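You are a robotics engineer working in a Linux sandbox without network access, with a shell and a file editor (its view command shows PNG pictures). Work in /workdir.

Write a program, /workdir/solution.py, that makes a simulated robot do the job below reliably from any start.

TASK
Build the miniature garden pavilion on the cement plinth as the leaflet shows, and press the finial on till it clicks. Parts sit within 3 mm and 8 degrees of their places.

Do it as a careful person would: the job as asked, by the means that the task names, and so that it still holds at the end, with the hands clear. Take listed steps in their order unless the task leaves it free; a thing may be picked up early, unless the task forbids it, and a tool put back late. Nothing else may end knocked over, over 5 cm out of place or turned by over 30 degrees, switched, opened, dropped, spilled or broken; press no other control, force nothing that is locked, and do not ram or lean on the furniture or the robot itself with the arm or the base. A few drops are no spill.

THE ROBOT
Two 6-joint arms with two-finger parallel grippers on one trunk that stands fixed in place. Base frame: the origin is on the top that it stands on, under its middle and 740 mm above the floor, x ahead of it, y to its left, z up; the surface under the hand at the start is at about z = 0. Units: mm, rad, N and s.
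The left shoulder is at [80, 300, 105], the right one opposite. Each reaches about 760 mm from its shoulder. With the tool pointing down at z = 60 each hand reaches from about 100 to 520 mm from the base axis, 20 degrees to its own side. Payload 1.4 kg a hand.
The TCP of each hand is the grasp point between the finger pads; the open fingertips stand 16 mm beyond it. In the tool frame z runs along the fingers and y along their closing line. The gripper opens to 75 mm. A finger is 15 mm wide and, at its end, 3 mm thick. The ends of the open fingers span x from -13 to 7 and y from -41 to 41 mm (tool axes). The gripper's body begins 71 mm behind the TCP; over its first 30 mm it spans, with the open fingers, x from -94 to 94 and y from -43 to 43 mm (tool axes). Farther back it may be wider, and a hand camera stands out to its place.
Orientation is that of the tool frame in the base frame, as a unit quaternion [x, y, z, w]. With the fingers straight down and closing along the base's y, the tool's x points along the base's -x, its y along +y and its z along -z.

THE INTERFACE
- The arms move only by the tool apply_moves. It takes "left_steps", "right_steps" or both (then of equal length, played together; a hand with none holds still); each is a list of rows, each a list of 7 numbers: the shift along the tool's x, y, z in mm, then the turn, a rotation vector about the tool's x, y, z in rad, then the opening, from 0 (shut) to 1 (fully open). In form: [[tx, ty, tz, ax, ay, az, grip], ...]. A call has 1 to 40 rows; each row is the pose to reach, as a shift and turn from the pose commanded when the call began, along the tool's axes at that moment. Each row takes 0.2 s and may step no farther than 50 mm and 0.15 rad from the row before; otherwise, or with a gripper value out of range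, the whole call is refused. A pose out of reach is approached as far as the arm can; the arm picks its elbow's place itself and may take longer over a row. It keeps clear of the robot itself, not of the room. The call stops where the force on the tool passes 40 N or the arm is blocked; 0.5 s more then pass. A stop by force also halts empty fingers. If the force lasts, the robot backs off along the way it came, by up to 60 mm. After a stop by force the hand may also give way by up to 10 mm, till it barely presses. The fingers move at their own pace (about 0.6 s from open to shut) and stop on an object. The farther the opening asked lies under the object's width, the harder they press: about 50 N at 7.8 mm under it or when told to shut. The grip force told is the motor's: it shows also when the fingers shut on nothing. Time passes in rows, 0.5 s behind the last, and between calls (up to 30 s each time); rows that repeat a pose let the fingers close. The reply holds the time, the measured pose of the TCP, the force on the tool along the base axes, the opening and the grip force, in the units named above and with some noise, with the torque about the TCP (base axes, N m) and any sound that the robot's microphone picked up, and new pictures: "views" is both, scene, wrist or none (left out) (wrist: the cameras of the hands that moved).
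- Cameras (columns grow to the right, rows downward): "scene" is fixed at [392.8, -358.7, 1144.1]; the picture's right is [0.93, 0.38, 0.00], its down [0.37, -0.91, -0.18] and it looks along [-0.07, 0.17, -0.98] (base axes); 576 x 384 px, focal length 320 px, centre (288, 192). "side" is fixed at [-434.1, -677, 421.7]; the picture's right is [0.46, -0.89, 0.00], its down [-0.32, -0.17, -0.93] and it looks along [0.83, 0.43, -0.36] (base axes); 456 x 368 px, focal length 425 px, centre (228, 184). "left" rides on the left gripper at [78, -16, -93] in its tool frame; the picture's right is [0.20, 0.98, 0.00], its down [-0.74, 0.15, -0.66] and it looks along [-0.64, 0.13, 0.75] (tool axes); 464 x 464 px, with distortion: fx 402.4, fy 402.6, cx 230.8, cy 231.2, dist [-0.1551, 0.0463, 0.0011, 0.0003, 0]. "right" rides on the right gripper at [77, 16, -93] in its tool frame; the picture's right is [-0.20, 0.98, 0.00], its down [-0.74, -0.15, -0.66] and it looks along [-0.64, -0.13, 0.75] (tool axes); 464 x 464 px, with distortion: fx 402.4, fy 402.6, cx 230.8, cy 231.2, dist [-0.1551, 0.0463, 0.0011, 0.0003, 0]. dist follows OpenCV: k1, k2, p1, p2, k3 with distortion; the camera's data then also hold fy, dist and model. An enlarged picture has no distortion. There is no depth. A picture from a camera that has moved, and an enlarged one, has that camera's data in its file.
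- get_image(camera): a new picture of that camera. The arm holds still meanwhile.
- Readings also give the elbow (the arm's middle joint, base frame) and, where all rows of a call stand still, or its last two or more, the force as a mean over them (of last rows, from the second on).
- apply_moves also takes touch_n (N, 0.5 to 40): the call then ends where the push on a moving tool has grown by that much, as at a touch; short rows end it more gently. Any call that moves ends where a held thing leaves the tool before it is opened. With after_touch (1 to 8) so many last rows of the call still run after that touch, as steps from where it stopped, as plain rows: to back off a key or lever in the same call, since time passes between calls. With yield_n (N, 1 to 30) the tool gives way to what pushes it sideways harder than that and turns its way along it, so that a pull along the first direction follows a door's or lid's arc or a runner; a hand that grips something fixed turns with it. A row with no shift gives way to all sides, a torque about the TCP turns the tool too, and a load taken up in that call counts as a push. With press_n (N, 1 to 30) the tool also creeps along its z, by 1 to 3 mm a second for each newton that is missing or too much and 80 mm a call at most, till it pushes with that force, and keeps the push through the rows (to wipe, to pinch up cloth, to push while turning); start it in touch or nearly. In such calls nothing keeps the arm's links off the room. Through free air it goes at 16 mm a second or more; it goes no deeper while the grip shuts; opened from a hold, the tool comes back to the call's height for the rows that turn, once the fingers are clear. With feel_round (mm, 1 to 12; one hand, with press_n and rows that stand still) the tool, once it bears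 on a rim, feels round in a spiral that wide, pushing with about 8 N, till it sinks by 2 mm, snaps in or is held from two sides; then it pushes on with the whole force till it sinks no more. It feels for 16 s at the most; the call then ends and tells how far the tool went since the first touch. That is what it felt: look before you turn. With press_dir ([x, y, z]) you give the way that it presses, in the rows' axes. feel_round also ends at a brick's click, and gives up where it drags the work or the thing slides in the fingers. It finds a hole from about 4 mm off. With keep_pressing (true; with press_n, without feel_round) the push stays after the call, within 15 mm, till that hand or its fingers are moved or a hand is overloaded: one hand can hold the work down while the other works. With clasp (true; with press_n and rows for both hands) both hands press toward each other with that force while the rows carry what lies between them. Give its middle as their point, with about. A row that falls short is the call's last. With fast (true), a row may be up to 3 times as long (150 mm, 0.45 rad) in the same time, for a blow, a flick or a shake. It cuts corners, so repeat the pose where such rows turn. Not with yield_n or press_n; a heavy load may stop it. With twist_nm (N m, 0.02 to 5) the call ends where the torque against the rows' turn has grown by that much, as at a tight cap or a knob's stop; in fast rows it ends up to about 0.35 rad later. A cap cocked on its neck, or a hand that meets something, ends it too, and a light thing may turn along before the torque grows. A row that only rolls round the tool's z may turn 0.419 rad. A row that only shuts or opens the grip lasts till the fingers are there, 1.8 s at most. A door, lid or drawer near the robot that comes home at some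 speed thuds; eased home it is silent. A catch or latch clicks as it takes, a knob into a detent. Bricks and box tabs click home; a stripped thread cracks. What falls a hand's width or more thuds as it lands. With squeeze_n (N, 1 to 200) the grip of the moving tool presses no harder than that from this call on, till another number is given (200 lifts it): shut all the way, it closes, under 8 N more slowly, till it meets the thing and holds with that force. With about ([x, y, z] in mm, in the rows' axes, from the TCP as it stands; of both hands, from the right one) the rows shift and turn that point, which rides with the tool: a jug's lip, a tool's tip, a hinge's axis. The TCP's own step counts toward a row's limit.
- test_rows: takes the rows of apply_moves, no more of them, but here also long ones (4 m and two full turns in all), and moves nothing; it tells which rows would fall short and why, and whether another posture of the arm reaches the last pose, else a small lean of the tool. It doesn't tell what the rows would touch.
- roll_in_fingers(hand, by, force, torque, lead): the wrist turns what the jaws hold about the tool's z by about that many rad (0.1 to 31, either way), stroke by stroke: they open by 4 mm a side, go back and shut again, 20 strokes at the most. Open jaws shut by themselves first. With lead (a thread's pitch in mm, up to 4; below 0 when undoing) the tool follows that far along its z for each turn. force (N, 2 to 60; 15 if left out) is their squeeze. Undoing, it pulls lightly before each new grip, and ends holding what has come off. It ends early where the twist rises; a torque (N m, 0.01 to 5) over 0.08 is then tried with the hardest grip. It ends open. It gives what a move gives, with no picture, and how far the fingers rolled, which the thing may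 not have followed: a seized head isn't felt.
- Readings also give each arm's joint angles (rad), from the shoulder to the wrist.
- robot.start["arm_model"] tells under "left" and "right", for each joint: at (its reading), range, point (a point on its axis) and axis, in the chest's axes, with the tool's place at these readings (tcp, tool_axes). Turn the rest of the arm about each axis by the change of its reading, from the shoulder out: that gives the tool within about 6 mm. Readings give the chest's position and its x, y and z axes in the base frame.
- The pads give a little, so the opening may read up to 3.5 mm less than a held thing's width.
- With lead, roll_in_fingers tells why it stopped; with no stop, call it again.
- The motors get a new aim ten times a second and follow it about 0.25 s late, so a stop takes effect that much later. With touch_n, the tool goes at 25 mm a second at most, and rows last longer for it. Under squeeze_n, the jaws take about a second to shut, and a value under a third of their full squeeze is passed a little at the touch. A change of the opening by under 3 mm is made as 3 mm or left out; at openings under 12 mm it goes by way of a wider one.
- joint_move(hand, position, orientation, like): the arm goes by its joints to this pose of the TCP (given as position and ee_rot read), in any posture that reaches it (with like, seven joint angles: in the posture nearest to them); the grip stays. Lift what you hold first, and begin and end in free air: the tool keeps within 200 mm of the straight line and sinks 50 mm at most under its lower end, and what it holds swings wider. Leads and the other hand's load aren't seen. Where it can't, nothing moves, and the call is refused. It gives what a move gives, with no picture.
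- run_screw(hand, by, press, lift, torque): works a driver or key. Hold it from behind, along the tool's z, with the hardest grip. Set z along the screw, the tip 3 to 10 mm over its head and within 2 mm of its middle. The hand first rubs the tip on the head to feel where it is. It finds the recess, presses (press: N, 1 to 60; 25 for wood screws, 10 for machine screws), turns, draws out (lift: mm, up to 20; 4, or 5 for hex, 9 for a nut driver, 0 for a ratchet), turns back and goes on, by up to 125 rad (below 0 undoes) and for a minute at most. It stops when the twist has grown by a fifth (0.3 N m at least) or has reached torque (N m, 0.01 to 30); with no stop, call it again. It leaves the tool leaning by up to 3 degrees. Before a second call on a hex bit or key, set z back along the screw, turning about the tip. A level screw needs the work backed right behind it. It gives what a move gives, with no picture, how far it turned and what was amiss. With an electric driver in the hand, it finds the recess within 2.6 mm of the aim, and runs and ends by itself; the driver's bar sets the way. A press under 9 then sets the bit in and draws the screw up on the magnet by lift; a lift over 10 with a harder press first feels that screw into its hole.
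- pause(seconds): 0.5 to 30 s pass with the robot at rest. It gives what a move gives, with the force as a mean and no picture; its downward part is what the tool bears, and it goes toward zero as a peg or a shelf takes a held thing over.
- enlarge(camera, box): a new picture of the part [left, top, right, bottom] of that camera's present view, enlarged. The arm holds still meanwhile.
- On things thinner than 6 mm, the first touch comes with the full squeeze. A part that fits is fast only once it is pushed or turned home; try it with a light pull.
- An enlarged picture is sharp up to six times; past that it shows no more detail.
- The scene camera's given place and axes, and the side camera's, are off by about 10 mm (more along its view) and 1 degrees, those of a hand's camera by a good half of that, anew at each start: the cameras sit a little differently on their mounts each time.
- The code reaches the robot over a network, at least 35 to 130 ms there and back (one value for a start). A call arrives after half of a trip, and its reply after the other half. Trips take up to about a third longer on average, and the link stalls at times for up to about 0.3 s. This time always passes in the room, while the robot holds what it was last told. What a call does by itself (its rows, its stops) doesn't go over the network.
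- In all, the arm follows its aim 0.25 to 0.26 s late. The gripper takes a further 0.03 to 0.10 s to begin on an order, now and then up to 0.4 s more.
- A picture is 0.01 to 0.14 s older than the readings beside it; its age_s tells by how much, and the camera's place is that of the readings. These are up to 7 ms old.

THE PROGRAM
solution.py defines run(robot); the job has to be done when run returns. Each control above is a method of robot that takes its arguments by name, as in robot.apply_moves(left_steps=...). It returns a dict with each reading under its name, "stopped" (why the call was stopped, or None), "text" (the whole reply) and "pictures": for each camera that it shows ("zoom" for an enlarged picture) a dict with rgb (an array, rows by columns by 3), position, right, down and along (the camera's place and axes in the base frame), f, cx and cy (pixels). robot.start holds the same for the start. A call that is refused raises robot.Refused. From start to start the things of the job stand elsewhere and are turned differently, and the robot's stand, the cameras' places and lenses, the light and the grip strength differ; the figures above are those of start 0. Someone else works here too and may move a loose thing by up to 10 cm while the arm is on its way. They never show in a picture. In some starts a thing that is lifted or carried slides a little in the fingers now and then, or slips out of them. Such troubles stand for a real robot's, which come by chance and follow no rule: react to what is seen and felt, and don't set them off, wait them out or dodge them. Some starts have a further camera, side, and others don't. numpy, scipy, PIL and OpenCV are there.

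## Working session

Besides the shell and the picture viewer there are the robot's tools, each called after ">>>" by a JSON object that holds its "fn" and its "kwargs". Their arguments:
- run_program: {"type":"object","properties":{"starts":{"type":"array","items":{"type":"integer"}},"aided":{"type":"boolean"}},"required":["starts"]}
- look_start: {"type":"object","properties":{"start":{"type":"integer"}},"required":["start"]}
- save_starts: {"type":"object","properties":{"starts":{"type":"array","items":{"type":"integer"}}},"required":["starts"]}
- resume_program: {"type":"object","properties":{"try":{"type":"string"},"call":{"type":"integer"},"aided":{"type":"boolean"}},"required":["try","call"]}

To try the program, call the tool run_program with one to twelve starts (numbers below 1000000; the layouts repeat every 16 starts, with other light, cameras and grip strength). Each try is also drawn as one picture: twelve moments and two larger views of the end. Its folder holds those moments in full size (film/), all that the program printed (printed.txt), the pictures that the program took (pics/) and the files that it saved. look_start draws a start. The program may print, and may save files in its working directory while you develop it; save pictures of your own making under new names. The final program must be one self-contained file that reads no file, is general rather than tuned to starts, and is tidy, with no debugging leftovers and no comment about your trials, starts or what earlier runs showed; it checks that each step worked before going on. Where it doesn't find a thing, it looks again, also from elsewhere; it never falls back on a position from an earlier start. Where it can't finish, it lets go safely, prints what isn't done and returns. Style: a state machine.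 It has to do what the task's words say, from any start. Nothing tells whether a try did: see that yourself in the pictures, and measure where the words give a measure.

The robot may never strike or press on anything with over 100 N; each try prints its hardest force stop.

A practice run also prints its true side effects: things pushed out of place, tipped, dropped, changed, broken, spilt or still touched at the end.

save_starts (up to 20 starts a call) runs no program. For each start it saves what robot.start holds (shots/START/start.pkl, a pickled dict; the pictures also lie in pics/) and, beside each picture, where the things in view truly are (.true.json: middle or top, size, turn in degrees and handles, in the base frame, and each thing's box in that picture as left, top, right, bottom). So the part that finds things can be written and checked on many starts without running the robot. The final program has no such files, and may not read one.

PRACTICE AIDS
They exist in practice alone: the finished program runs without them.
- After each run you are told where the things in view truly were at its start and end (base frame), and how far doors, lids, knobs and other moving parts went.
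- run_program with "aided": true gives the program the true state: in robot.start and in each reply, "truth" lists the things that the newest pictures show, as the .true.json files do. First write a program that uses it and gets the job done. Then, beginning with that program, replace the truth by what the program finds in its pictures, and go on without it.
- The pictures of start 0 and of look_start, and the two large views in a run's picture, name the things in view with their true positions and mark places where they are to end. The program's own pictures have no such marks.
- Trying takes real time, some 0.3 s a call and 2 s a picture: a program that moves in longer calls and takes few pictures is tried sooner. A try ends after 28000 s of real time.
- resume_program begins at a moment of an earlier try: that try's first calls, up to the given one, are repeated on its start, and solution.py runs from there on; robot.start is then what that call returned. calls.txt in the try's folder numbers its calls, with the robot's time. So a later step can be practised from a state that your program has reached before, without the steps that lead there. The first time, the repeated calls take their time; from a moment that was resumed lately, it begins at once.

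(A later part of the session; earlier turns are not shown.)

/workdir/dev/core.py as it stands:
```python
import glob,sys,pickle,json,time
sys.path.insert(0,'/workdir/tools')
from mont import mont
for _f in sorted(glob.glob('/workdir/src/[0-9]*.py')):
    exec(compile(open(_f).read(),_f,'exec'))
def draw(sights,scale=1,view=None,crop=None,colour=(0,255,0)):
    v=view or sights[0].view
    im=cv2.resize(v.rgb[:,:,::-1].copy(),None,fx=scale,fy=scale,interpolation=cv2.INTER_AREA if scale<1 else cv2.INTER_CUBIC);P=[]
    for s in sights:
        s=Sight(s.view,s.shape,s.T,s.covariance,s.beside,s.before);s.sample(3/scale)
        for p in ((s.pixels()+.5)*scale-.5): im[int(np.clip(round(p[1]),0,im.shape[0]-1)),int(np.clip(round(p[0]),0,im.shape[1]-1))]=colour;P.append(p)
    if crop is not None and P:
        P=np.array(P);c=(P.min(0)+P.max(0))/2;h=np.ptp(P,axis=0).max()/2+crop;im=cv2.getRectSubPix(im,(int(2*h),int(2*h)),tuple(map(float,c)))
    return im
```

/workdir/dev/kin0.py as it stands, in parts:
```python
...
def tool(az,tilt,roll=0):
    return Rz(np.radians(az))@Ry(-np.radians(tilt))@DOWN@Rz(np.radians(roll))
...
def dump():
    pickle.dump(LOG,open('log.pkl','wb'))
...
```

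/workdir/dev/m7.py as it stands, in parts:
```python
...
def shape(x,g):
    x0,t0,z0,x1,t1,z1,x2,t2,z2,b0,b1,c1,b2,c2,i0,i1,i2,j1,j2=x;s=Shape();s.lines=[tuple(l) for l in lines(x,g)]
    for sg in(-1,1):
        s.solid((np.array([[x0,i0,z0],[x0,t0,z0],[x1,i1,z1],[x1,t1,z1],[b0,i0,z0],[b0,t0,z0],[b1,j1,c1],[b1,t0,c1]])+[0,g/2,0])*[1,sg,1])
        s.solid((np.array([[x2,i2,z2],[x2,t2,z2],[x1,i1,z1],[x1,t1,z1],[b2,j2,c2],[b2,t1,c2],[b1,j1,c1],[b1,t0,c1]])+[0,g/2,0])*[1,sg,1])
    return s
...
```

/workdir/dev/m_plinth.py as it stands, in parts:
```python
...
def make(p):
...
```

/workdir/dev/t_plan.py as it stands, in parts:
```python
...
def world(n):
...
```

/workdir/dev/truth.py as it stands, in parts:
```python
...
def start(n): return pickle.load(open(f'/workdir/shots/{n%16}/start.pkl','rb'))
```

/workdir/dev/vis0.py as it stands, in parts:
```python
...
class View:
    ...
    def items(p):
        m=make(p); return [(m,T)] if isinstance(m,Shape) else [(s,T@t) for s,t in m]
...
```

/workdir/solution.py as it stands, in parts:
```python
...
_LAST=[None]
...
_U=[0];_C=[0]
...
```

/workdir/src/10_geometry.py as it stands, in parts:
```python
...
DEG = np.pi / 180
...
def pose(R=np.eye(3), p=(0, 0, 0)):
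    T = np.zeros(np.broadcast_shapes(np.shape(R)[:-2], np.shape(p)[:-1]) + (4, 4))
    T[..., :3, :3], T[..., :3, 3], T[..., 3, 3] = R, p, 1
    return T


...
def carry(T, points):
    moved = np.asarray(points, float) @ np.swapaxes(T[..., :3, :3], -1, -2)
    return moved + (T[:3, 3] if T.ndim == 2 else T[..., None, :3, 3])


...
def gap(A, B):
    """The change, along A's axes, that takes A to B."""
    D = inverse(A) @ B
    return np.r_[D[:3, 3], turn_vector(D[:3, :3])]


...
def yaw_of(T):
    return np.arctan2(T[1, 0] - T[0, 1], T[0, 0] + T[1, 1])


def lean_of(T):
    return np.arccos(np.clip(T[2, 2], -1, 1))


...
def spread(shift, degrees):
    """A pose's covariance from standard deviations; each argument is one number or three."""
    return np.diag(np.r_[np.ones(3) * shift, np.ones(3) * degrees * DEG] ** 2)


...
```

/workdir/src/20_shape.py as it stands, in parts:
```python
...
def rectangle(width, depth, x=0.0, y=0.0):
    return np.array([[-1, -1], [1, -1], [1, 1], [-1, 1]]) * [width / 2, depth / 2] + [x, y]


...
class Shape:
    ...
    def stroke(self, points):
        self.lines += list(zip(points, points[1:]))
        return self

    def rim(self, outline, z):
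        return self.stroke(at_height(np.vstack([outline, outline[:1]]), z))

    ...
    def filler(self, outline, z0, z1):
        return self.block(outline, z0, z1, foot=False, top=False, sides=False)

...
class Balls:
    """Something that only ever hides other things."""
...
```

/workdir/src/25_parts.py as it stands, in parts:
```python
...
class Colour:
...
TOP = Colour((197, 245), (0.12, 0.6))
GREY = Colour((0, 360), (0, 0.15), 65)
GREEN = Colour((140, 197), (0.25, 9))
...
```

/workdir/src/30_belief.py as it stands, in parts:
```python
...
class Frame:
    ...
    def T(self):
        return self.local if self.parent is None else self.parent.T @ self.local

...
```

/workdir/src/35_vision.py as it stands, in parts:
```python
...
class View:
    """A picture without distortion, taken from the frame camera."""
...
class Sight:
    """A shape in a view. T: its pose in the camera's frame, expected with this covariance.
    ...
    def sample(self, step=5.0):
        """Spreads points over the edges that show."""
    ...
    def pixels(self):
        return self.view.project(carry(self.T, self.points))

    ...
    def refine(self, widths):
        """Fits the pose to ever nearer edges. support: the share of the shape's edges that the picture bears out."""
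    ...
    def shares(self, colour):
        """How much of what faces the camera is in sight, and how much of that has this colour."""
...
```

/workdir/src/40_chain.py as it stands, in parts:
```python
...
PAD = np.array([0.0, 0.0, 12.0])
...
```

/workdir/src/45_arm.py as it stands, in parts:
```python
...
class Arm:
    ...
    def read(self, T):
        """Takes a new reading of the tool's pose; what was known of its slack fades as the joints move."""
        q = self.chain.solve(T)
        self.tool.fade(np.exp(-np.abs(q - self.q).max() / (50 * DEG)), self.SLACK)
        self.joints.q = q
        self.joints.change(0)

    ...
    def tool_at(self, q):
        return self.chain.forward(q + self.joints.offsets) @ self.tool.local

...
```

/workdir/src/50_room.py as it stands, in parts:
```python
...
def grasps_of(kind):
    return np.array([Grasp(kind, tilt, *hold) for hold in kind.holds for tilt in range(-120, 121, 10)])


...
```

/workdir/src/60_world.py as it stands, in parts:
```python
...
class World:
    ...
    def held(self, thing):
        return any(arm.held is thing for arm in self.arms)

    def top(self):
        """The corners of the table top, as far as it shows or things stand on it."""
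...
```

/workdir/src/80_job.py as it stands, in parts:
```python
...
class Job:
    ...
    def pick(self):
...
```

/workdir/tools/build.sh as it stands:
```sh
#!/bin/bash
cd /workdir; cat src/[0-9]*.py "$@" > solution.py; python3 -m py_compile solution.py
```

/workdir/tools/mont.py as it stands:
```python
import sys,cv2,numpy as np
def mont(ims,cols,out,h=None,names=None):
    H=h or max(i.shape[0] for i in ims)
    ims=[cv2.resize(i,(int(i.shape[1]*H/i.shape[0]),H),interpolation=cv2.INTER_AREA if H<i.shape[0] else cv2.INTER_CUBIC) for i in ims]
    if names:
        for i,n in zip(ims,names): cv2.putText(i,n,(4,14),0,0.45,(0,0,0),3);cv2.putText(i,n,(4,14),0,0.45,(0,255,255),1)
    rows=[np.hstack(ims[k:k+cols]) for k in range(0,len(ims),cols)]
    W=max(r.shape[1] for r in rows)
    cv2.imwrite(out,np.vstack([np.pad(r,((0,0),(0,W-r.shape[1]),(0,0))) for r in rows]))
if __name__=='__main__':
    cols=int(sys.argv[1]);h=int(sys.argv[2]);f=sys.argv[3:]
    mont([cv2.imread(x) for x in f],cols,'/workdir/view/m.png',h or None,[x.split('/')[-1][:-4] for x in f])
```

View /workdir/view/m.png

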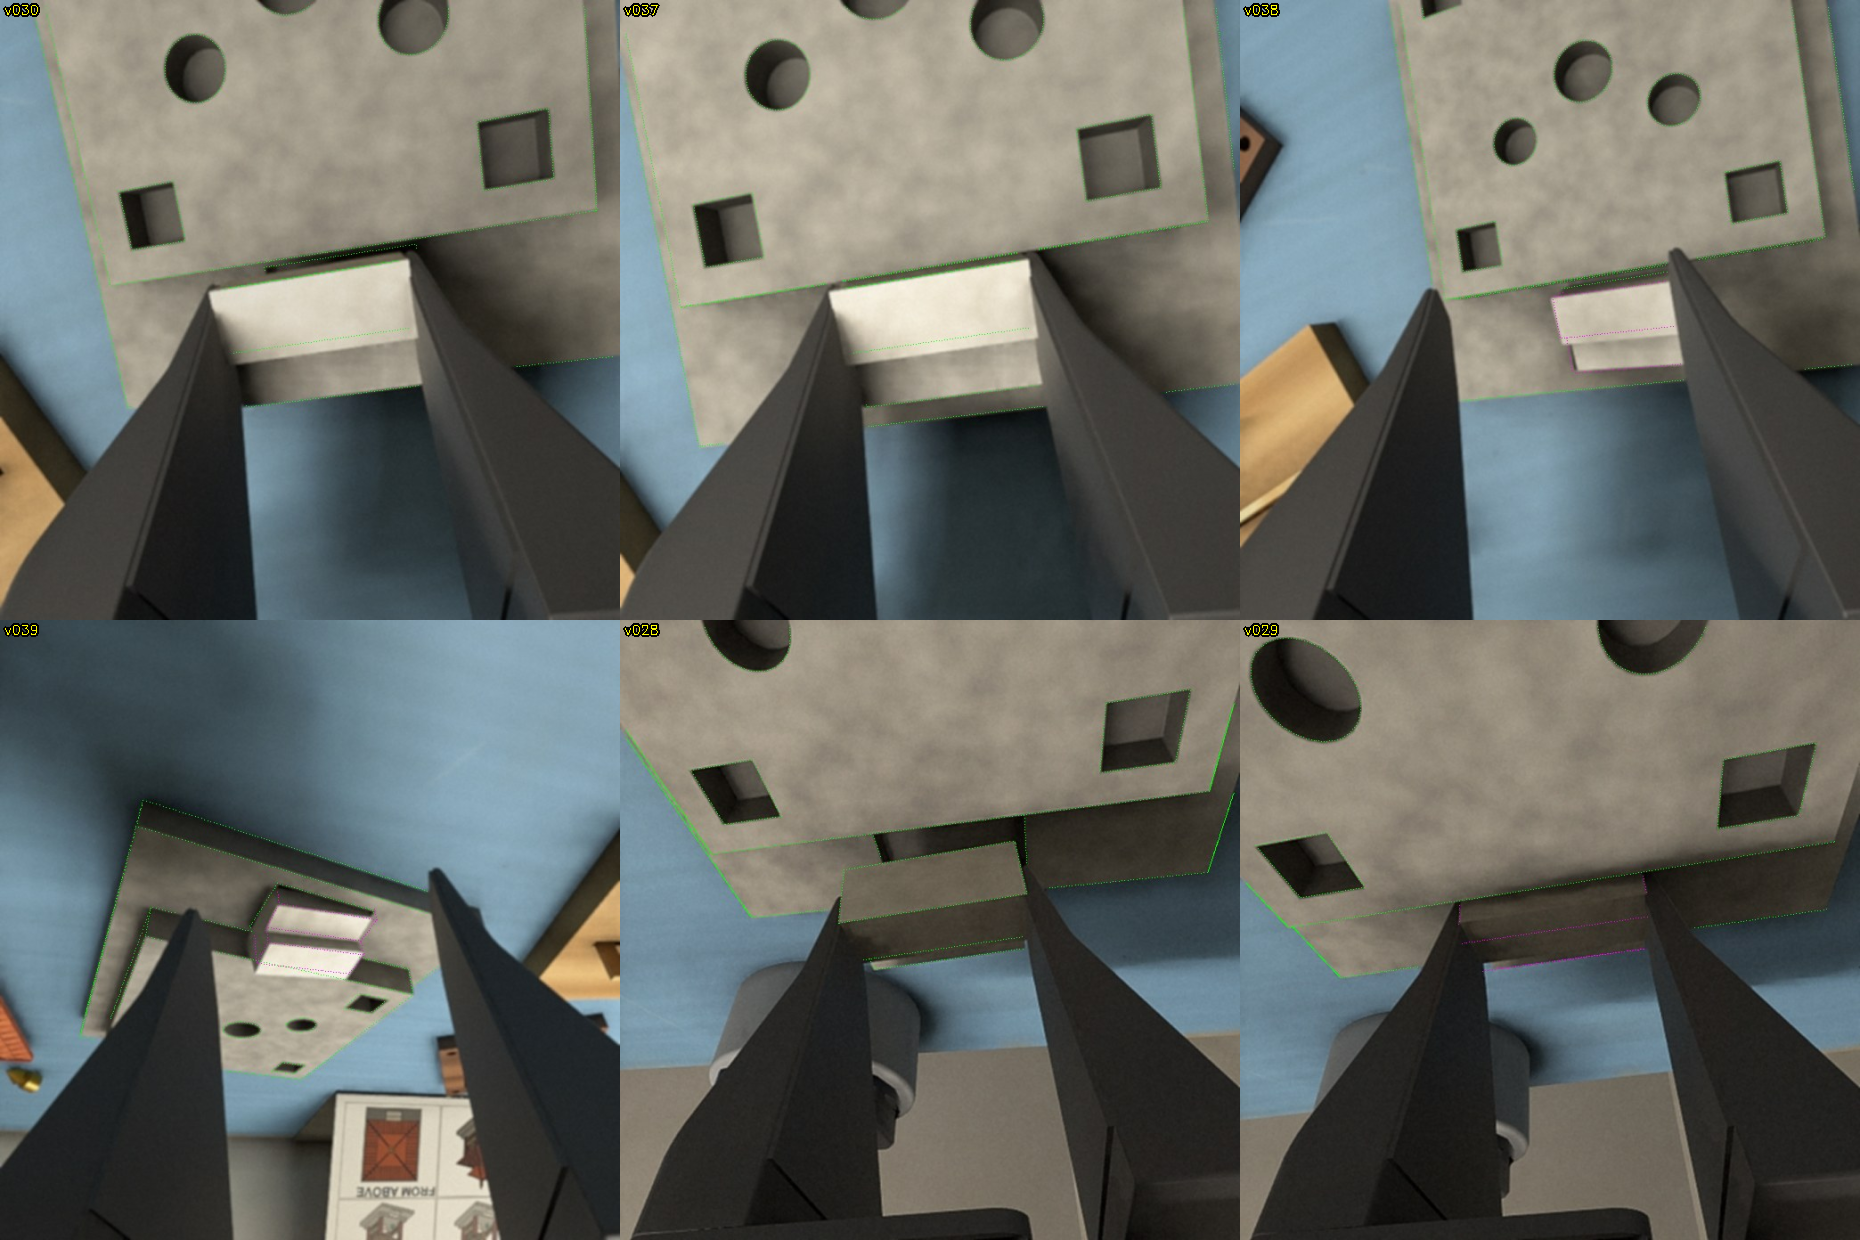

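```bash
cd /workdir && cat dev/meas.py; python3 - <<'E'
import json,glob
seen=set()
for f in glob.glob('/workdir/shots/[0-3]/pics/*.true.json'):
    d=json.load(open(f))
    for t in d['things']:
        if t['name'] not in seen: seen.add(t['name']);print({k:v for k,v in t.items() if k not in('box','centre')})
print(d.keys())
E
ls runs/018_start29/pics | tail -30
```

```text
from core import *
from scipy.optimize import least_squares
M=pickle.load(open('/workdir/runs/005_start1/mos.pkl','rb'))
def small(p,k):
    q=dict(p);q['rgb']=cv2.resize(p['rgb'],None,fx=1/k,fy=1/k,interpolation=cv2.INTER_AREA);q['f']=p['f']/k;q['cx']=p['cx']/k;q['cy']=p['cy']/k;return q
def merge(items):
    s=Shape()
    for sh,T in items:
        s.corners+=[carry(T,c) for c in sh.corners];s.lines+=[tuple(carry(T,np.array(l))) for l in sh.lines]
    return s
def measure(pics,make,par,free,T,shrink=3,widths=(4,3,2,1.5),sig=spread(7,2.5),search=True,show=.45,cams=None):
    par=dict(par);V=[]
    def bodies(p):
        m=make(p);return [Frame(T,m)] if isinstance(m,Shape) else [Frame(T@t,s) for s,t in m]
    for i,p in enumerate(pics):
        v=View(small(p,shrink));B=bodies(par)
        if cams: v.camera.T=cams[i]
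        b=B[0] if len(B)==1 else Frame(np.eye(4),merge([(x.shape,x.T) for x in B]))
        if search: print('search',round(Fit([Tie(None,v.camera,sig)]).search(Sight(v,b),count=10,draws=200),2),(v.camera.T[:3,3]-v.told[:3,3]).round(1))
        V.append(View(p,v.camera))
    for w in widths:
        obs=[];B=bodies(par)
        for v in V:
            for k,b in enumerate(B):
                s=Sight(v,b,B);s.measure(int(3*w)+1)
                if s.offsets is None: continue
                miss,wt=s.misses(w);ok=wt>.05
                E=b.shape.edges(carry(inverse(b.T),v.camera.T[:3,3]));d=E[:,1]-E[:,0]
                t=np.clip(((s.points[:,None]-E[:,0])*d).sum(2)/((d*d).sum(1)+1e-9),0,1)
                j=np.linalg.norm(E[:,0]+t[...,None]*d-s.points[:,None],axis=2).argmin(1)
                obs.append((v,k,j[ok],t[np.arange(len(j)),j][ok],(s.pixels()+s.normals*miss[:,None])[ok],s.normals[ok]))
        C0={id(v):v.camera.T for v in V};cache={}
        def res(x):
            key=tuple(x[:len(free)])
            if key not in cache:
                B=bodies({**par,**dict(zip(free,key))});cache[key]=[np.pad(carry(B[k].T,B[k].shape.edges(carry(inverse(B[k].T),C0[id(v)][:3,3]))),((0,6),(0,0),(0,0))) for v,k,*_ in obs]
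            for i,v in enumerate(V): v.camera.T=nudge(C0[id(v)],x[len(free)+6*i:][:6]*[1,1,1,.005,.005,.005])
            out=[((v.project(E[j,0]+(E[j,1]-E[j,0])*t[:,None])-uv)*n).sum(1) for E,(v,k,j,t,uv,n) in zip(cache[key],obs)]
            return np.concatenate(out+[gap(v.told,v.camera.T)/sig*.5 for v in V]+[(x[:len(free)]-[par[k] for k in free])*.3])
        r=least_squares(res,np.r_[[par[k] for k in free],np.zeros(6*len(V))],loss='cauchy',f_scale=w/2,max_nfev=10);res(r.x)
        par.update(zip(free,r.x))
    print('res',np.median(np.abs(r.fun)).round(2),len(r.fun),{k:round(float(par[k]),2) for k in free})
    B=bodies(par)
    return par,V,[draw([Sight(v,b,B) for b in B],show) for v in V]
def crop(im,v,P,r,show):
    c=(v.project(np.array(P,float))*show).astype(int);r=int(r*show)
    return np.pad(im,((r,r),(r,r),(0,0)))[c[1]:c[1]+2*r,c[0]:c[0]+2*r]
{'name': 'cement plinth', 'size': [164.0, 194.0, 30.0], 'yaw': -88.0, 'tilt': 0, 'foot_top_z': [0.0, 30.0]}
{'name': 'step block', 'size': [46.0, 32.0, 20.0], 'yaw': 109.0, 'tilt': 0, 'foot_top_z': [0.0, 20.0]}
{'name': 'miniature table', 'size': [31.0, 31.0, 37.0], 'yaw': -114.0, 'tilt': 0, 'foot_top_z': [0.0, 37.0]}
{'name': 'drum stool', 'size': [16.0, 16.0, 25.0], 'yaw': 121.0, 'tilt': 0, 'foot_top_z': [0.0, 25.0]}
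{'name': 'grooved post', 'size': [16.0, 16.0, 100.0], 'yaw': -92.0, 'tilt': 0, 'foot_top_z': [6.0, 106.0]}
{'name': 'low railing', 'size': [91.0, 4.0, 32.0], 'yaw': -92.0, 'tilt': 0, 'foot_top_z': [6.0, 38.0]}
{'name': 'lattice screen', 'size': [91.0, 4.0, 70.0], 'yaw': -92.0, 'tilt': 0, 'foot_top_z': [6.0, 76.0]}
{'name': 'beam frame', 'size': [118.0, 118.0, 12.0], 'yaw': -90.0, 'tilt': 0, 'foot_top_z': [0.0, 12.0]}
{'name': 'large roof', 'size': [156.0, 156.0, 64.0], 'yaw': 31.0, 'tilt': 0, 'foot_top_z': [0.0, 64.0]}
{'name': 'small roof', 'size': [86.0, 86.0, 49.0], 'yaw': 146.0, 'tilt': 0, 'foot_top_z': [0.0, 49.0]}
{'name': 'finial', 'size': [15.0, 15.0, 27.0], 'yaw': -83.0, 'tilt': 97, 'foot_top_z': [-2.0, 16.0]}
dict_keys(['time_s', 'things'])
070_zoom.json
070_zoom.png
075_zoom.json
075_zoom.png
078_zoom.json
078_zoom.png
080_zoom.json
080_zoom.png
084_zoom.json
084_zoom.png
111_zoom.json
111_zoom.png
114_zoom.json
114_zoom.png
128_zoom.json
128_zoom.png
132_zoom.json
132_zoom.png
138_zoom.json
138_zoom.png
142_zoom.json
142_zoom.png
152_zoom.json
152_zoom.png
155_zoom.json
155_zoom.png
157_zoom.json
157_zoom.png
159_zoom.json
159_zoom.png
```

```bash
cd /workdir && cat > dev/spy.py <<'E'


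# ---- development only: logs, overlays, checkpoints ----
import pickle,time,traceback,os,glob
_LOG=open('dev.txt','w');_N=[0];_T0=time.time();_SEEN=[];_U=[0];_C=[0];_LAST=[None];_SIGHTS=[]
def _say(*a): print(f'{time.time()-_T0:4.0f}',*a,file=_LOG,flush=True)
def _r(v,n=1): return ' '.join(f'{x:.{n}f}' for x in np.ravel(v)).join('()')
def _g(d): return _r(np.r_[d[:3],d[3:]/DEG])
def _wrap(cls,name,after=None,before=None):
    if not hasattr(cls,name): return
    f=getattr(cls,name)
    def g(s,*a,**k):
        c=before(s,*a,**k) if before else None
        r=f(s,*a,**k)
        if after: after(s,r,c,*a,**k)
        return r
    g.__name__=name;setattr(cls,name,g)
def _flush():
    if not _SEEN: return
    v=_SEEN[0][0].view;k=1.5 if v.size[0]<500 else 1;im=cv2.resize(v.rgb[:,:,::-1].copy(),None,fx=k,fy=k,interpolation=cv2.INTER_CUBIC)
    for s,col in _SEEN:
        s=Sight(s.view,s.shape,s.T,s.covariance,s.beside,s.before)
        if s.sample(3/k):
            p=np.clip(np.round((s.pixels()+.5)*k-.5),0,np.array(im.shape[1::-1])-1).astype(int);im[p[:,1],p[:,0]]=col
    cv2.imwrite(f'v{v.n:03d}.jpg',im,[1,88]);_SEEN.clear()
def _mark(s,col):
    if _SEEN and _SEEN[0][0].view is not s.view: _flush()
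    _SEEN.append((s,col))
def _vinit(s,r,c,*a):
    _N[0]+=1;s.n=_N[0]
    if _KEEP and s.size[0]<600: cv2.imwrite(f'r{s.n:03d}.jpg',s.rgb[:,:,::-1],[1,97,cv2.IMWRITE_JPEG_SAMPLING_FACTOR,cv2.IMWRITE_JPEG_SAMPLING_FACTOR_444])
_KEEP=True
_wrap(View,'__init__',_vinit)
def _srch(s,r,c,*a): _LAST[0]=s
_wrap(Sight,'search',_srch)
def _note(name,s,ok): _SIGHTS.append(dict(name=name,ok=ok,n=s.view.n,f=s.view.f,centre=s.view.centre,T=s.T,expected=s.expected,cov=s.covariance,beside=list(s.beside),before=list(s.before),merit=s.merit,camera=s.view.camera.T))
def _took(w,r,c,f,s):
    name=getattr(getattr(f,'kind',0),'name','fingers');_note(name,s,True)
    _mark(s,(0,255,0));_say(f'    v{s.view.n}',name,f'm{s.merit:.2f} n{len(s.points)} s{s.strain:.0f}',_g(gap(s.expected,s.T)))
_wrap(World,'take_in',_took)
def _obs(w,r,c,t,v,*a):
    if r is not True and _LAST[0] is not c: s=_LAST[0];_note(t.kind.name,s,False);_mark(s,(255,0,255));_say(f'    v{v.n}',t.kind.name,r,f'm{s.merit:.2f} n{len(s.points)}',_r(s.shares(t.kind.colour),2))
_wrap(World,'observe',_obs,lambda w,t,v,*a:_LAST[0])
_wrap(World,'find',lambda w,r,c,t,v,*a:_say('   find',t.kind.name,r,_r(t.middle) if r else '',f'yaw {yaw_of(t.T)/DEG:.0f} lean {lean_of(t.T)/DEG:.0f}' if r else ''))
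def _registry():
    R={}
    for n,k in globals().items():
        if isinstance(k,Kind):
            R[n]=k;R[n+'.shape']=k.shape
            for i,g in enumerate(grasps_of(k)): R[f'{n}.g{i}']=g
        elif isinstance(k,Colour): R[n]=k
    for i,p in enumerate(p for s in LEAFLET_STEPS for p in s): R[f'place{i}']=p
    return R
_REG=_registry();_IDS={id(v):k for k,v in _REG.items()}
class _P(pickle.Pickler):
    def persistent_id(s,o):
        if isinstance(o,_Robot): return 'robot'
        if isinstance(o,View): return 'none'
        if isinstance(o,type) and o.__module__==Job.__module__: return 'class:'+o.__name__
        return _IDS.get(id(o))
    def reducer_override(s,o):
        if not isinstance(o,type) and type(o).__module__==Job.__module__ and hasattr(o,'__dict__') and not callable(o):
            import copyreg
            return copyreg._reconstructor,(type(o),object,None),{k:({a:b for a,b in v.items() if a!='pictures'} if k=='reply' else v) for k,v in o.__dict__.items()}
        return NotImplemented
class _Un(pickle.Unpickler):
    def persistent_load(s,p): return s.robot if p=='robot' else None if p=='none' else globals()[p[6:]] if p.startswith('class:') else _REG.get(p)
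def _state(n):
    def f(s,*a):
        _say(f'[{n}] t={max(x.reply["t"] for x in s.world.arms):.0f} call={_C[0]}')
        if n in _STATES:
            with open(f'ck{_C[0]:04d}_{n}.pkl','wb') as o: _P(o).dump((s,_N[0],s.robot.first,s.world.top()))
    return f
_STATES='fold_arms survey sweep calibrate choose pick put set_down check press recover finish pull_plinth inspect'.split()
for _n in _STATES+'take_hold sink let_go'.split(): _wrap(Job,_n,None,_state(_n))
def _chosen(s,r,c):
    e=s.errand
    if e and r.__name__=='pick': _say('  errand',e.part.kind.name,e.arm.side,'tilt',e.grasp.tilt,'hold',_r(carry(e.grasp.T,PAD)),'cost',round(e.cost,1),'drop',e.drop,'place',_r(e.place.T[:3,3]) if e.place else None)
_wrap(Job,'choose',_chosen)
_wrap(Job,'calibrate',lambda s,r,c:_say('  offsets',_r(s.errand.arm.joints.offsets/DEG,2),'mount',_g(gap(s.errand.arm.told_mount,s.errand.arm.camera.local))))
def _F(arm): return 'F'+_r(arm.reply[arm.side+'_contact_force'])
def _pecked(s,r,c,arm,guides,rim): _say('  peck',r,'runups',_U[0]-c,_g(gap(rim(),arm.held.T)),_F(arm))
_wrap(Job,'peck',_pecked,lambda s,*a:_U[0])
def _ru(a,r,c,goal,*x): _U[0]+=1;_say('     runup',_r((a.q-goal)/DEG,2),_r(a.tool.T[:3,3]-a.tool_at(goal)[:3,3]))
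_wrap(Arm,'run_up',_ru)
_wrap(Job,'sink',lambda s,r,c,arm,T:_say('  sunk',_g(gap(T,arm.held.T)),_F(arm)))
_wrap(Job,'reach_around',lambda s,r,c,arm,part,pick,*a:_say('  around',_g(gap(part.T@pick@pose(p=PAD),arm.tool.T@pose(p=PAD)))))
_wrap(Job,'check',lambda s,r,c:_say('  checked',_g(gap(s.errand.place.T,s.errand.part.local)),'at',_r(s.errand.part.middle)))
_wrap(Arm,'grip',lambda a,r,c,o,*x:_say('  grip',o,a.gap))
class _Robot:
    def __init__(s,r): s.r=r;s.start=r.start;s.first=r.start;s.Refused=r.Refused
    def __getattr__(s,n):
        f=getattr(s.r,n)
        def g(**k):
            r=f(**k);_C[0]+=1
            extra={a:b for a,b in r.items() if a not in s.start and a not in('truth','taken','stopped') and not a.endswith(('mean force',)) and not any(w in a for w in('joints allow','of its own','stopped in'))}
            if r.get('stopped') or extra: _say('  !!',n,r.get('stopped'),extra)
            return r
        return g
def _dump():
    for s in _SIGHTS:
        for k in 'beside','before': s[k]=[(_IDS.get(id(a)) or (a.solids if isinstance(a,Shape) else (a.centres,a.radius)),T,h) for a,T,h in s[k]]
    pickle.dump(_SIGHTS,open('sights.pkl','wb'))
def _resumed(robot):
    """The job of the checkpoint named in /workdir/resume.txt, and the state to go on with."""
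    name=open('/workdir/resume.txt').read().strip();u=_Un(open(name,'rb'));u.robot=robot
    job,_N[0],robot.first,top=u.load();robot.start=robot.first;_C[0]=int(name.split('ck')[-1][:4]);state=name.split('ck')[-1][5:-4]
    job.world.top=lambda:top;_IDS[id(job.world.top)]='none'
    for k,v in Job(robot).__dict__.items(): job.__dict__.setdefault(k,v)
    return job,state
def run(robot):
    spy=_Robot(robot)
    if robot.start['t']>0:
        job,state=_resumed(spy)
        job.fold_arms=(lambda:_probe(job)) if '_probe' in globals() else getattr(job,state);_IDS[id(job.fold_arms)]='none'
    else: job=Job(spy)
    try: job.run()
    except Exception: _say(traceback.format_exc());raise
    finally: _flush();_dump();_say('END',_C[0],'calls',job.troubles,'troubles')
E
python3 - <<'E'
p='/workdir/src/25_parts.py';s=open(p).read()
s=s.replace("GREY = Colour((0, 360), (0, 0.15), 65)","GREY = Colour((0, 360), (0, 0.15), 65)")
open(p,'w').write(s)
E
cat > dev/refit.py <<'E'
from core import *
from PIL import Image
KINDS={k.name:k for k in globals().values() if isinstance(k,Kind)}
class Cam:
    def __init__(s,T): s.T=T
def cover(a):
    if isinstance(a,str): return globals()[a.split('.')[0]].shape
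    if isinstance(a,tuple): return Balls(*a)
    s=Shape();s.solids=a;return s
def sights(run,name=None,ns=None):
    out=[];V={}
    for d in pickle.load(open(f'/workdir/runs/{run}/sights.pkl','rb')):
        if (name and d['name']!=name) or (ns and d['n'] not in ns) or d['name']=='fingers': continue
        f=f'/workdir/runs/{run}/r{d["n"]:03d}.jpg'
        if not glob.glob(f): continue
        if d['n'] not in V: V[d['n']]=View(dict(rgb=np.array(Image.open(f)),f=d['f'],cx=d['centre'][0]+.5,cy=d['centre'][1]+.5),Cam(d['camera']))
        s=Sight(V[d['n']],KINDS[d['name']].shape,d['expected'],d['cov'],[(cover(a),T,h) for a,T,h in d['beside']],[(cover(a),T,h) for a,T,h in d['before']]);s.T=d['T'];s.d=d;out.append(s)
    return out
def refit(S,make,par,steps=(1,.5,.25),loose=spread(1.5,1.5)):
    def score(p):
        sh=make(**p);m=[]
        for s in S:
            t=Sight(s.view,sh,s.T,s.covariance+loose,s.beside,s.before);t.refine((2.5,1.5,1.2));m.append(t.support);s.new=t
        return np.mean(m)
    best=score(par);print('start',round(best,3))
    for st in steps:
        go=True
        while go:
            go=False
            for k in par:
                for d in st,-st:
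                    p=dict(par,**{k:par[k]+d});m=score(p)
                    if m>best+1e-3: best,par,go=m,p,True;break
        print(st,round(best,3),par,flush=True)
    score(par);return par
E
grep -n "def mont" -A16 tools/mont.py; tools/build.sh dev/spy.py
```

```text
2:def mont(ims,cols,out,h=None,names=None):
3-    H=h or max(i.shape[0] for i in ims)
4-    ims=[cv2.resize(i,(int(i.shape[1]*H/i.shape[0]),H),interpolation=cv2.INTER_AREA if H<i.shape[0] else cv2.INTER_CUBIC) for i in ims]
5-    if names:
6-        for i,n in zip(ims,names): cv2.putText(i,n,(4,14),0,0.45,(0,0,0),3);cv2.putText(i,n,(4,14),0,0.45,(0,255,255),1)
7-    rows=[np.hstack(ims[k:k+cols]) for k in range(0,len(ims),cols)]
8-    W=max(r.shape[1] for r in rows)
9-    cv2.imwrite(out,np.vstack([np.pad(r,((0,0),(0,W-r.shape[1]),(0,0))) for r in rows]))
10-if __name__=='__main__':
11-    cols=int(sys.argv[1]);h=int(sys.argv[2]);f=sys.argv[3:]
12-    mont([cv2.imread(x) for x in f],cols,'/workdir/view/m.png',h or None,[x.split('/')[-1][:-4] for x in f])
```

>>> {"fn": "run_program", "kwargs": {"starts": [29]}}

```text
start 29: the program ran to its end; ended at 247 s after 139 calls; force stops 0; side effects: none; picture: runs/019_start29/film.png
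truly, at the start (base frame, mm): cement plinth middle [353.0, -99.0, 15.0], turned -101.0 degrees; step block middle [202.0, -372.0, 10.0], turned 133.0 degrees; miniature table middle [200.0, -219.0, 19.0], turned 52.0 degrees; drum stool middle [537.0, -457.0, 13.0], turned -172.0 degrees; drum stool middle [188.0, -454.0, 13.0], turned -177.0 degrees; grooved post middle [174.0, 230.0, 56.0], turned -76.0 degrees; grooved post middle [188.0, 171.0, 56.0], turned -76.0 degrees; grooved post middle [202.0, 113.0, 56.0], turned -76.0 degrees; grooved post middle [216.0, 55.0, 56.0], turned -76.0 degrees; low railing middle [231.0, 207.0, 22.0], turned -76.0 degrees; low railing middle [257.0, 101.0, 22.0], turned -76.0 degrees; lattice screen middle [284.0, 164.0, 41.0], turned -76.0 degrees; beam frame middle [443.0, 134.0, 6.0], turned -59.0 degrees; large roof middle [414.0, -315.0, 32.0], turned -88.0 degrees; small roof middle [295.0, -464.0, 25.0], turned -80.0 degrees; finial middle [541.0, -253.0, 7.0], turned -136.0 degrees
truly, at the end (base frame, mm): cement plinth middle [353.0, -99.0, 15.0], turned -101.0 degrees; step block middle [282.0, -85.0, 17.0], turned -101.0 degrees; miniature table middle [200.0, -219.0, 19.0], turned 52.0 degrees; drum stool middle [359.0, -70.0, 31.0], turned -121.0 degrees; drum stool middle [188.0, -454.0, 13.0], turned -177.0 degrees; grooved post middle [174.0, 230.0, 56.0], turned -76.0 degrees; grooved post middle [188.0, 171.0, 56.0], turned -76.0 degrees; grooved post middle [202.0, 113.0, 56.0], turned -76.0 degrees; grooved post middle [216.0, 55.0, 56.0], turned -76.0 degrees; low railing middle [231.0, 207.0, 22.0], turned -76.0 degrees; low railing middle [257.0, 101.0, 22.0], turned -76.0 degrees; lattice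 screen middle [284.0, 164.0, 41.0], turned -76.0 degrees; beam frame middle [443.0, 134.0, 6.0], turned -59.0 degrees; large roof middle [414.0, -315.0, 32.0], turned -88.0 degrees; small roof middle [295.0, -464.0, 25.0], turned -80.0 degrees; finial middle [541.0, -253.0, 7.0], turned -136.0 degrees
The step block is in its place.
check: the drum stool sits 2.7 mm off its place
```

```bash
cd /workdir && sed -n '/offsets/,$p' runs/019_start29/dev.txt | grep -v "fingers" | cut -c1-130 | tail -75; cd dev; cat > r_step.py <<'E'
from refit import *
def step(riser,low,foot,w,top):
    shape = Shape().filler(rectangle(46, 32), 0, low).filler(rectangle(46, 16-riser, 0, 8+riser/2), low, top)
    profile = np.array([(-16, foot), (-16, low), (riser, low), (riser, top), (16, top), (16, foot), (-16, foot)])
    ends = [np.c_[np.full(len(profile), x), profile] for x in (-w, w)]
    shape.lines += list(zip(*ends))[:-1]
    return shape.stroke(ends[0]).stroke(ends[1])
S=sights('019_start29','step block');S=S[:8]+S[-3:];print([s.d['n'] for s in S])
refit(S,step,dict(riser=-2,low=12,foot=1,w=23,top=20))
mont([draw([s.new],3,crop=20) for s in S],4,'/workdir/view/m.png',380,[str(s.d['n']) for s in S])
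E
python3 r_step.py
```

```text
  60     v27 step block m0.72 n143 s2 (0.4 0.1 0.4 0.0 0.0 0.0)
  61     v28 step block m0.72 n155 s4 (0.5 0.2 0.6 0.0 0.0 0.0)
  61   around (-0.4 -0.3 -0.6 0.1 -0.3 -0.0)
  62   grip 0 45.2
  64     v29 step block m0.71 n124 s7 (-0.0 -1.6 0.3 0.7 0.0 0.0)
  64 [put] t=124 call=66
  67     v30 plinth m0.82 n362 s11 (-0.2 1.9 1.7 0.1 0.3 -0.0)
  67     v30 step block m0.73 n124 s0 (0.1 -0.1 -0.0 -0.1 -0.1 0.0)
  69     v31 plinth m0.79 n381 s6 (0.4 -0.2 0.4 -0.1 0.2 0.0)
  69     v31 step block m0.70 n124 s0 (0.1 0.0 0.1 0.0 -0.1 0.1)
  71      runup (0.21 0.04 -0.16 0.15 -0.04 0.12) (-0.8 1.1 0.4)
  72     v32 plinth m0.75 n373 s11 (0.2 -0.8 0.2 -0.1 0.1 0.2)
  72     v32 step block m0.60 n97 s0 (0.0 -0.0 0.1 -0.1 -0.0 -0.0)
  74      runup (0.04 -0.05 -0.07 -0.08 0.01 -0.22) (0.2 1.0 0.6)
  75      runup (-0.01 -0.28 0.19 -0.11 -0.11 -0.21) (-0.4 -0.0 0.3)
  77   peck True runups 3 (-1.4 0.2 -4.5 0.2 -0.3 0.5) F(-1.2 -1.3 2.7)
  77 [sink] t=146 call=78
  78   sunk (-0.7 1.0 -0.3 0.1 0.1 -0.2) F(-0.9 1.1 6.2)
  78 [let_go] t=148 call=79
  79   grip 57 57.2
  79 [check] t=152 call=82
  80     v33 plinth m0.83 n384 s8 (0.2 1.8 0.7 -0.0 0.1 -0.2)
  80     v33 step block m0.69 n73 s3 (0.6 0.8 -0.1 -1.3 0.4 -0.2)
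  80   checked (0.5 0.7 -0.1 -1.2 0.4 -0.2) at (272.4 -88.4 20.2)
  80 [choose] t=152 call=83
  82   errand drum stool right tilt 20 hold (0.0 0.0 16.0) cost 6.3 drop 0 place (-29.0 -14.0 22.0)
  82 [pick] t=152 call=83
  82   grip 37.8 38.2
  85     v34 drum stool m0.69 n55 s4 (2.2 -1.2 0.7 -0.1 -0.1 -2.5)
  85 [take_hold] t=164 call=86
  87     v35 drum stool m0.74 n55 s2 (0.2 -0.5 0.1 -0.0 -0.0 -0.5)
  88     v36 drum stool m0.61 n53 s1 (1.3 0.2 -0.4 0.0 -0.0 -3.5)
  89      runup (0.00 -0.14 -0.06 -0.07 0.41 -0.13) (0.3 -1.4 1.5)
  90     v37 drum stool m0.68 n54 s1 (0.5 1.7 -0.6 0.0 -0.1 4.0)
  91      runup (-0.08 -0.17 -0.27 0.18 0.18 0.10) (0.3 -1.3 2.6)
  92      runup (-0.11 -0.12 0.13 -0.05 -0.09 -0.05) (-0.4 -0.6 0.4)
  92   around (0.1 -0.7 -0.4 -0.0 -0.0 0.0)
  92   grip 0 14.6
  94     v38 drum stool m0.88 n30 s1 (-0.2 -0.5 1.2 -0.7 -1.2 -0.0)
  94 [put] t=186 call=101
  97     v39 plinth m0.86 n279 s16 (-2.3 -1.6 1.7 -0.1 0.3 -0.0)
  97     v39 drum stool m0.88 n29 s0 (0.2 -0.0 -0.1 0.0 0.1 0.0)
  98     v40 plinth m0.85 n300 s7 (0.4 -0.6 -0.4 -0.2 0.0 0.0)
  98     v40 drum stool m0.88 n29 s0 (0.1 -0.0 -0.1 0.0 0.1 -0.0)
  99      runup (-0.15 -0.11 0.09 -0.13 0.20 -0.05) (1.1 -1.2 0.3)
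 100     v41 plinth m0.78 n320 s20 (-0.4 -1.1 -0.1 0.0 -0.1 0.1)
 100     v41 drum stool m0.65 n29 s0 (0.0 0.0 -0.1 0.0 0.1 0.0)
 102      runup (-0.08 -0.06 0.12 -0.08 0.06 0.03) (0.2 -0.7 -0.2)
 104      runup (-0.06 -0.02 -0.03 -0.09 -0.04 0.08) (0.6 0.2 0.3)
 107   peck False runups 3 (1.7 -0.4 5.2 0.1 -0.9 -0.2) F(0.1 0.1 -0.6)
 108     v42 plinth m0.84 n323 s12 (-0.5 -0.2 1.1 0.0 0.0 -0.0)
 108     v42 drum stool m0.65 n29 s0 (0.0 -0.0 -0.1 -0.0 0.1 -0.0)
 110      runup (-0.03 0.08 -0.13 0.03 0.17 -0.01) (0.8 -0.2 0.2)
 110     v43 plinth m0.82 n322 s13 (-0.1 -0.4 -0.8 -0.0 -0.1 0.1)
 110     v43 drum stool m0.72 n26 s1 (-1.4 0.2 -0.1 0.5 6.6 0.2)
 113      runup (-0.28 0.26 -0.06 0.34 -0.29 0.20) (-0.5 -1.4 -1.6)
 115      runup (-0.04 -0.12 0.15 -0.05 -0.06 0.12) (-0.4 -0.3 -0.0)
 118   peck False runups 3 (1.0 -0.3 5.1 -0.0 -0.9 -0.1) F(1.6 1.1 -0.8)
 119     v44 plinth m0.82 n338 s12 (-0.6 0.4 1.3 0.0 0.1 -0.1)
 119     v44 drum stool m0.70 n28 s0 (0.5 -0.1 -0.5 0.0 1.1 0.0)
 121      runup (-0.00 0.15 -0.24 0.31 -0.08 -0.08) (-0.2 0.0 0.0)
 121     v45 plinth m0.83 n342 s11 (-0.2 -0.3 -0.9 0.0 -0.0 0.0)
 121     v45 drum stool m0.71 n27 s0 (0.3 -0.1 -0.3 0.0 0.7 -0.0)
 123      runup (0.02 -0.15 0.02 -0.07 0.13 -0.05) (0.4 -0.1 0.9)
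 124   peck True runups 2 (1.1 -0.1 -3.7 -0.2 0.2 0.2) F(0.7 -0.3 1.9)
 124 [sink] t=234 call=133
 126   sunk (3.2 -0.2 -0.5 0.1 -0.3 -0.1) F(0.5 -0.1 5.2)
 126 [let_go] t=237 call=134
 127   grip 26.8 26.4
 128 [check] t=241 call=137
 128     v46 plinth m0.83 n166 s8 (-1.3 0.4 1.0 0.0 0.1 -0.1)
 128     v46 drum stool m0.68 n40 s10 (-0.9 0.1 -2.8 -0.3 -0.9 0.0)
 128 [recover] t=241 call=138
 128 [finish] t=241 call=138
 130 END 139 calls 1 troubles
[4, 24, 24, 25, 25, 26, 26, 27, 31, 32, 33]
start 0.757
1 0.757 {'riser': -2, 'low': 12, 'foot': 1, 'w': 23, 'top': 20}
0.5 0.761 {'riser': -2, 'low': 12.5, 'foot': 1, 'w': 23, 'top': 20}
0.25 0.764 {'riser': -2, 'low': 12.25, 'foot': 1, 'w': 23, 'top': 20}
```

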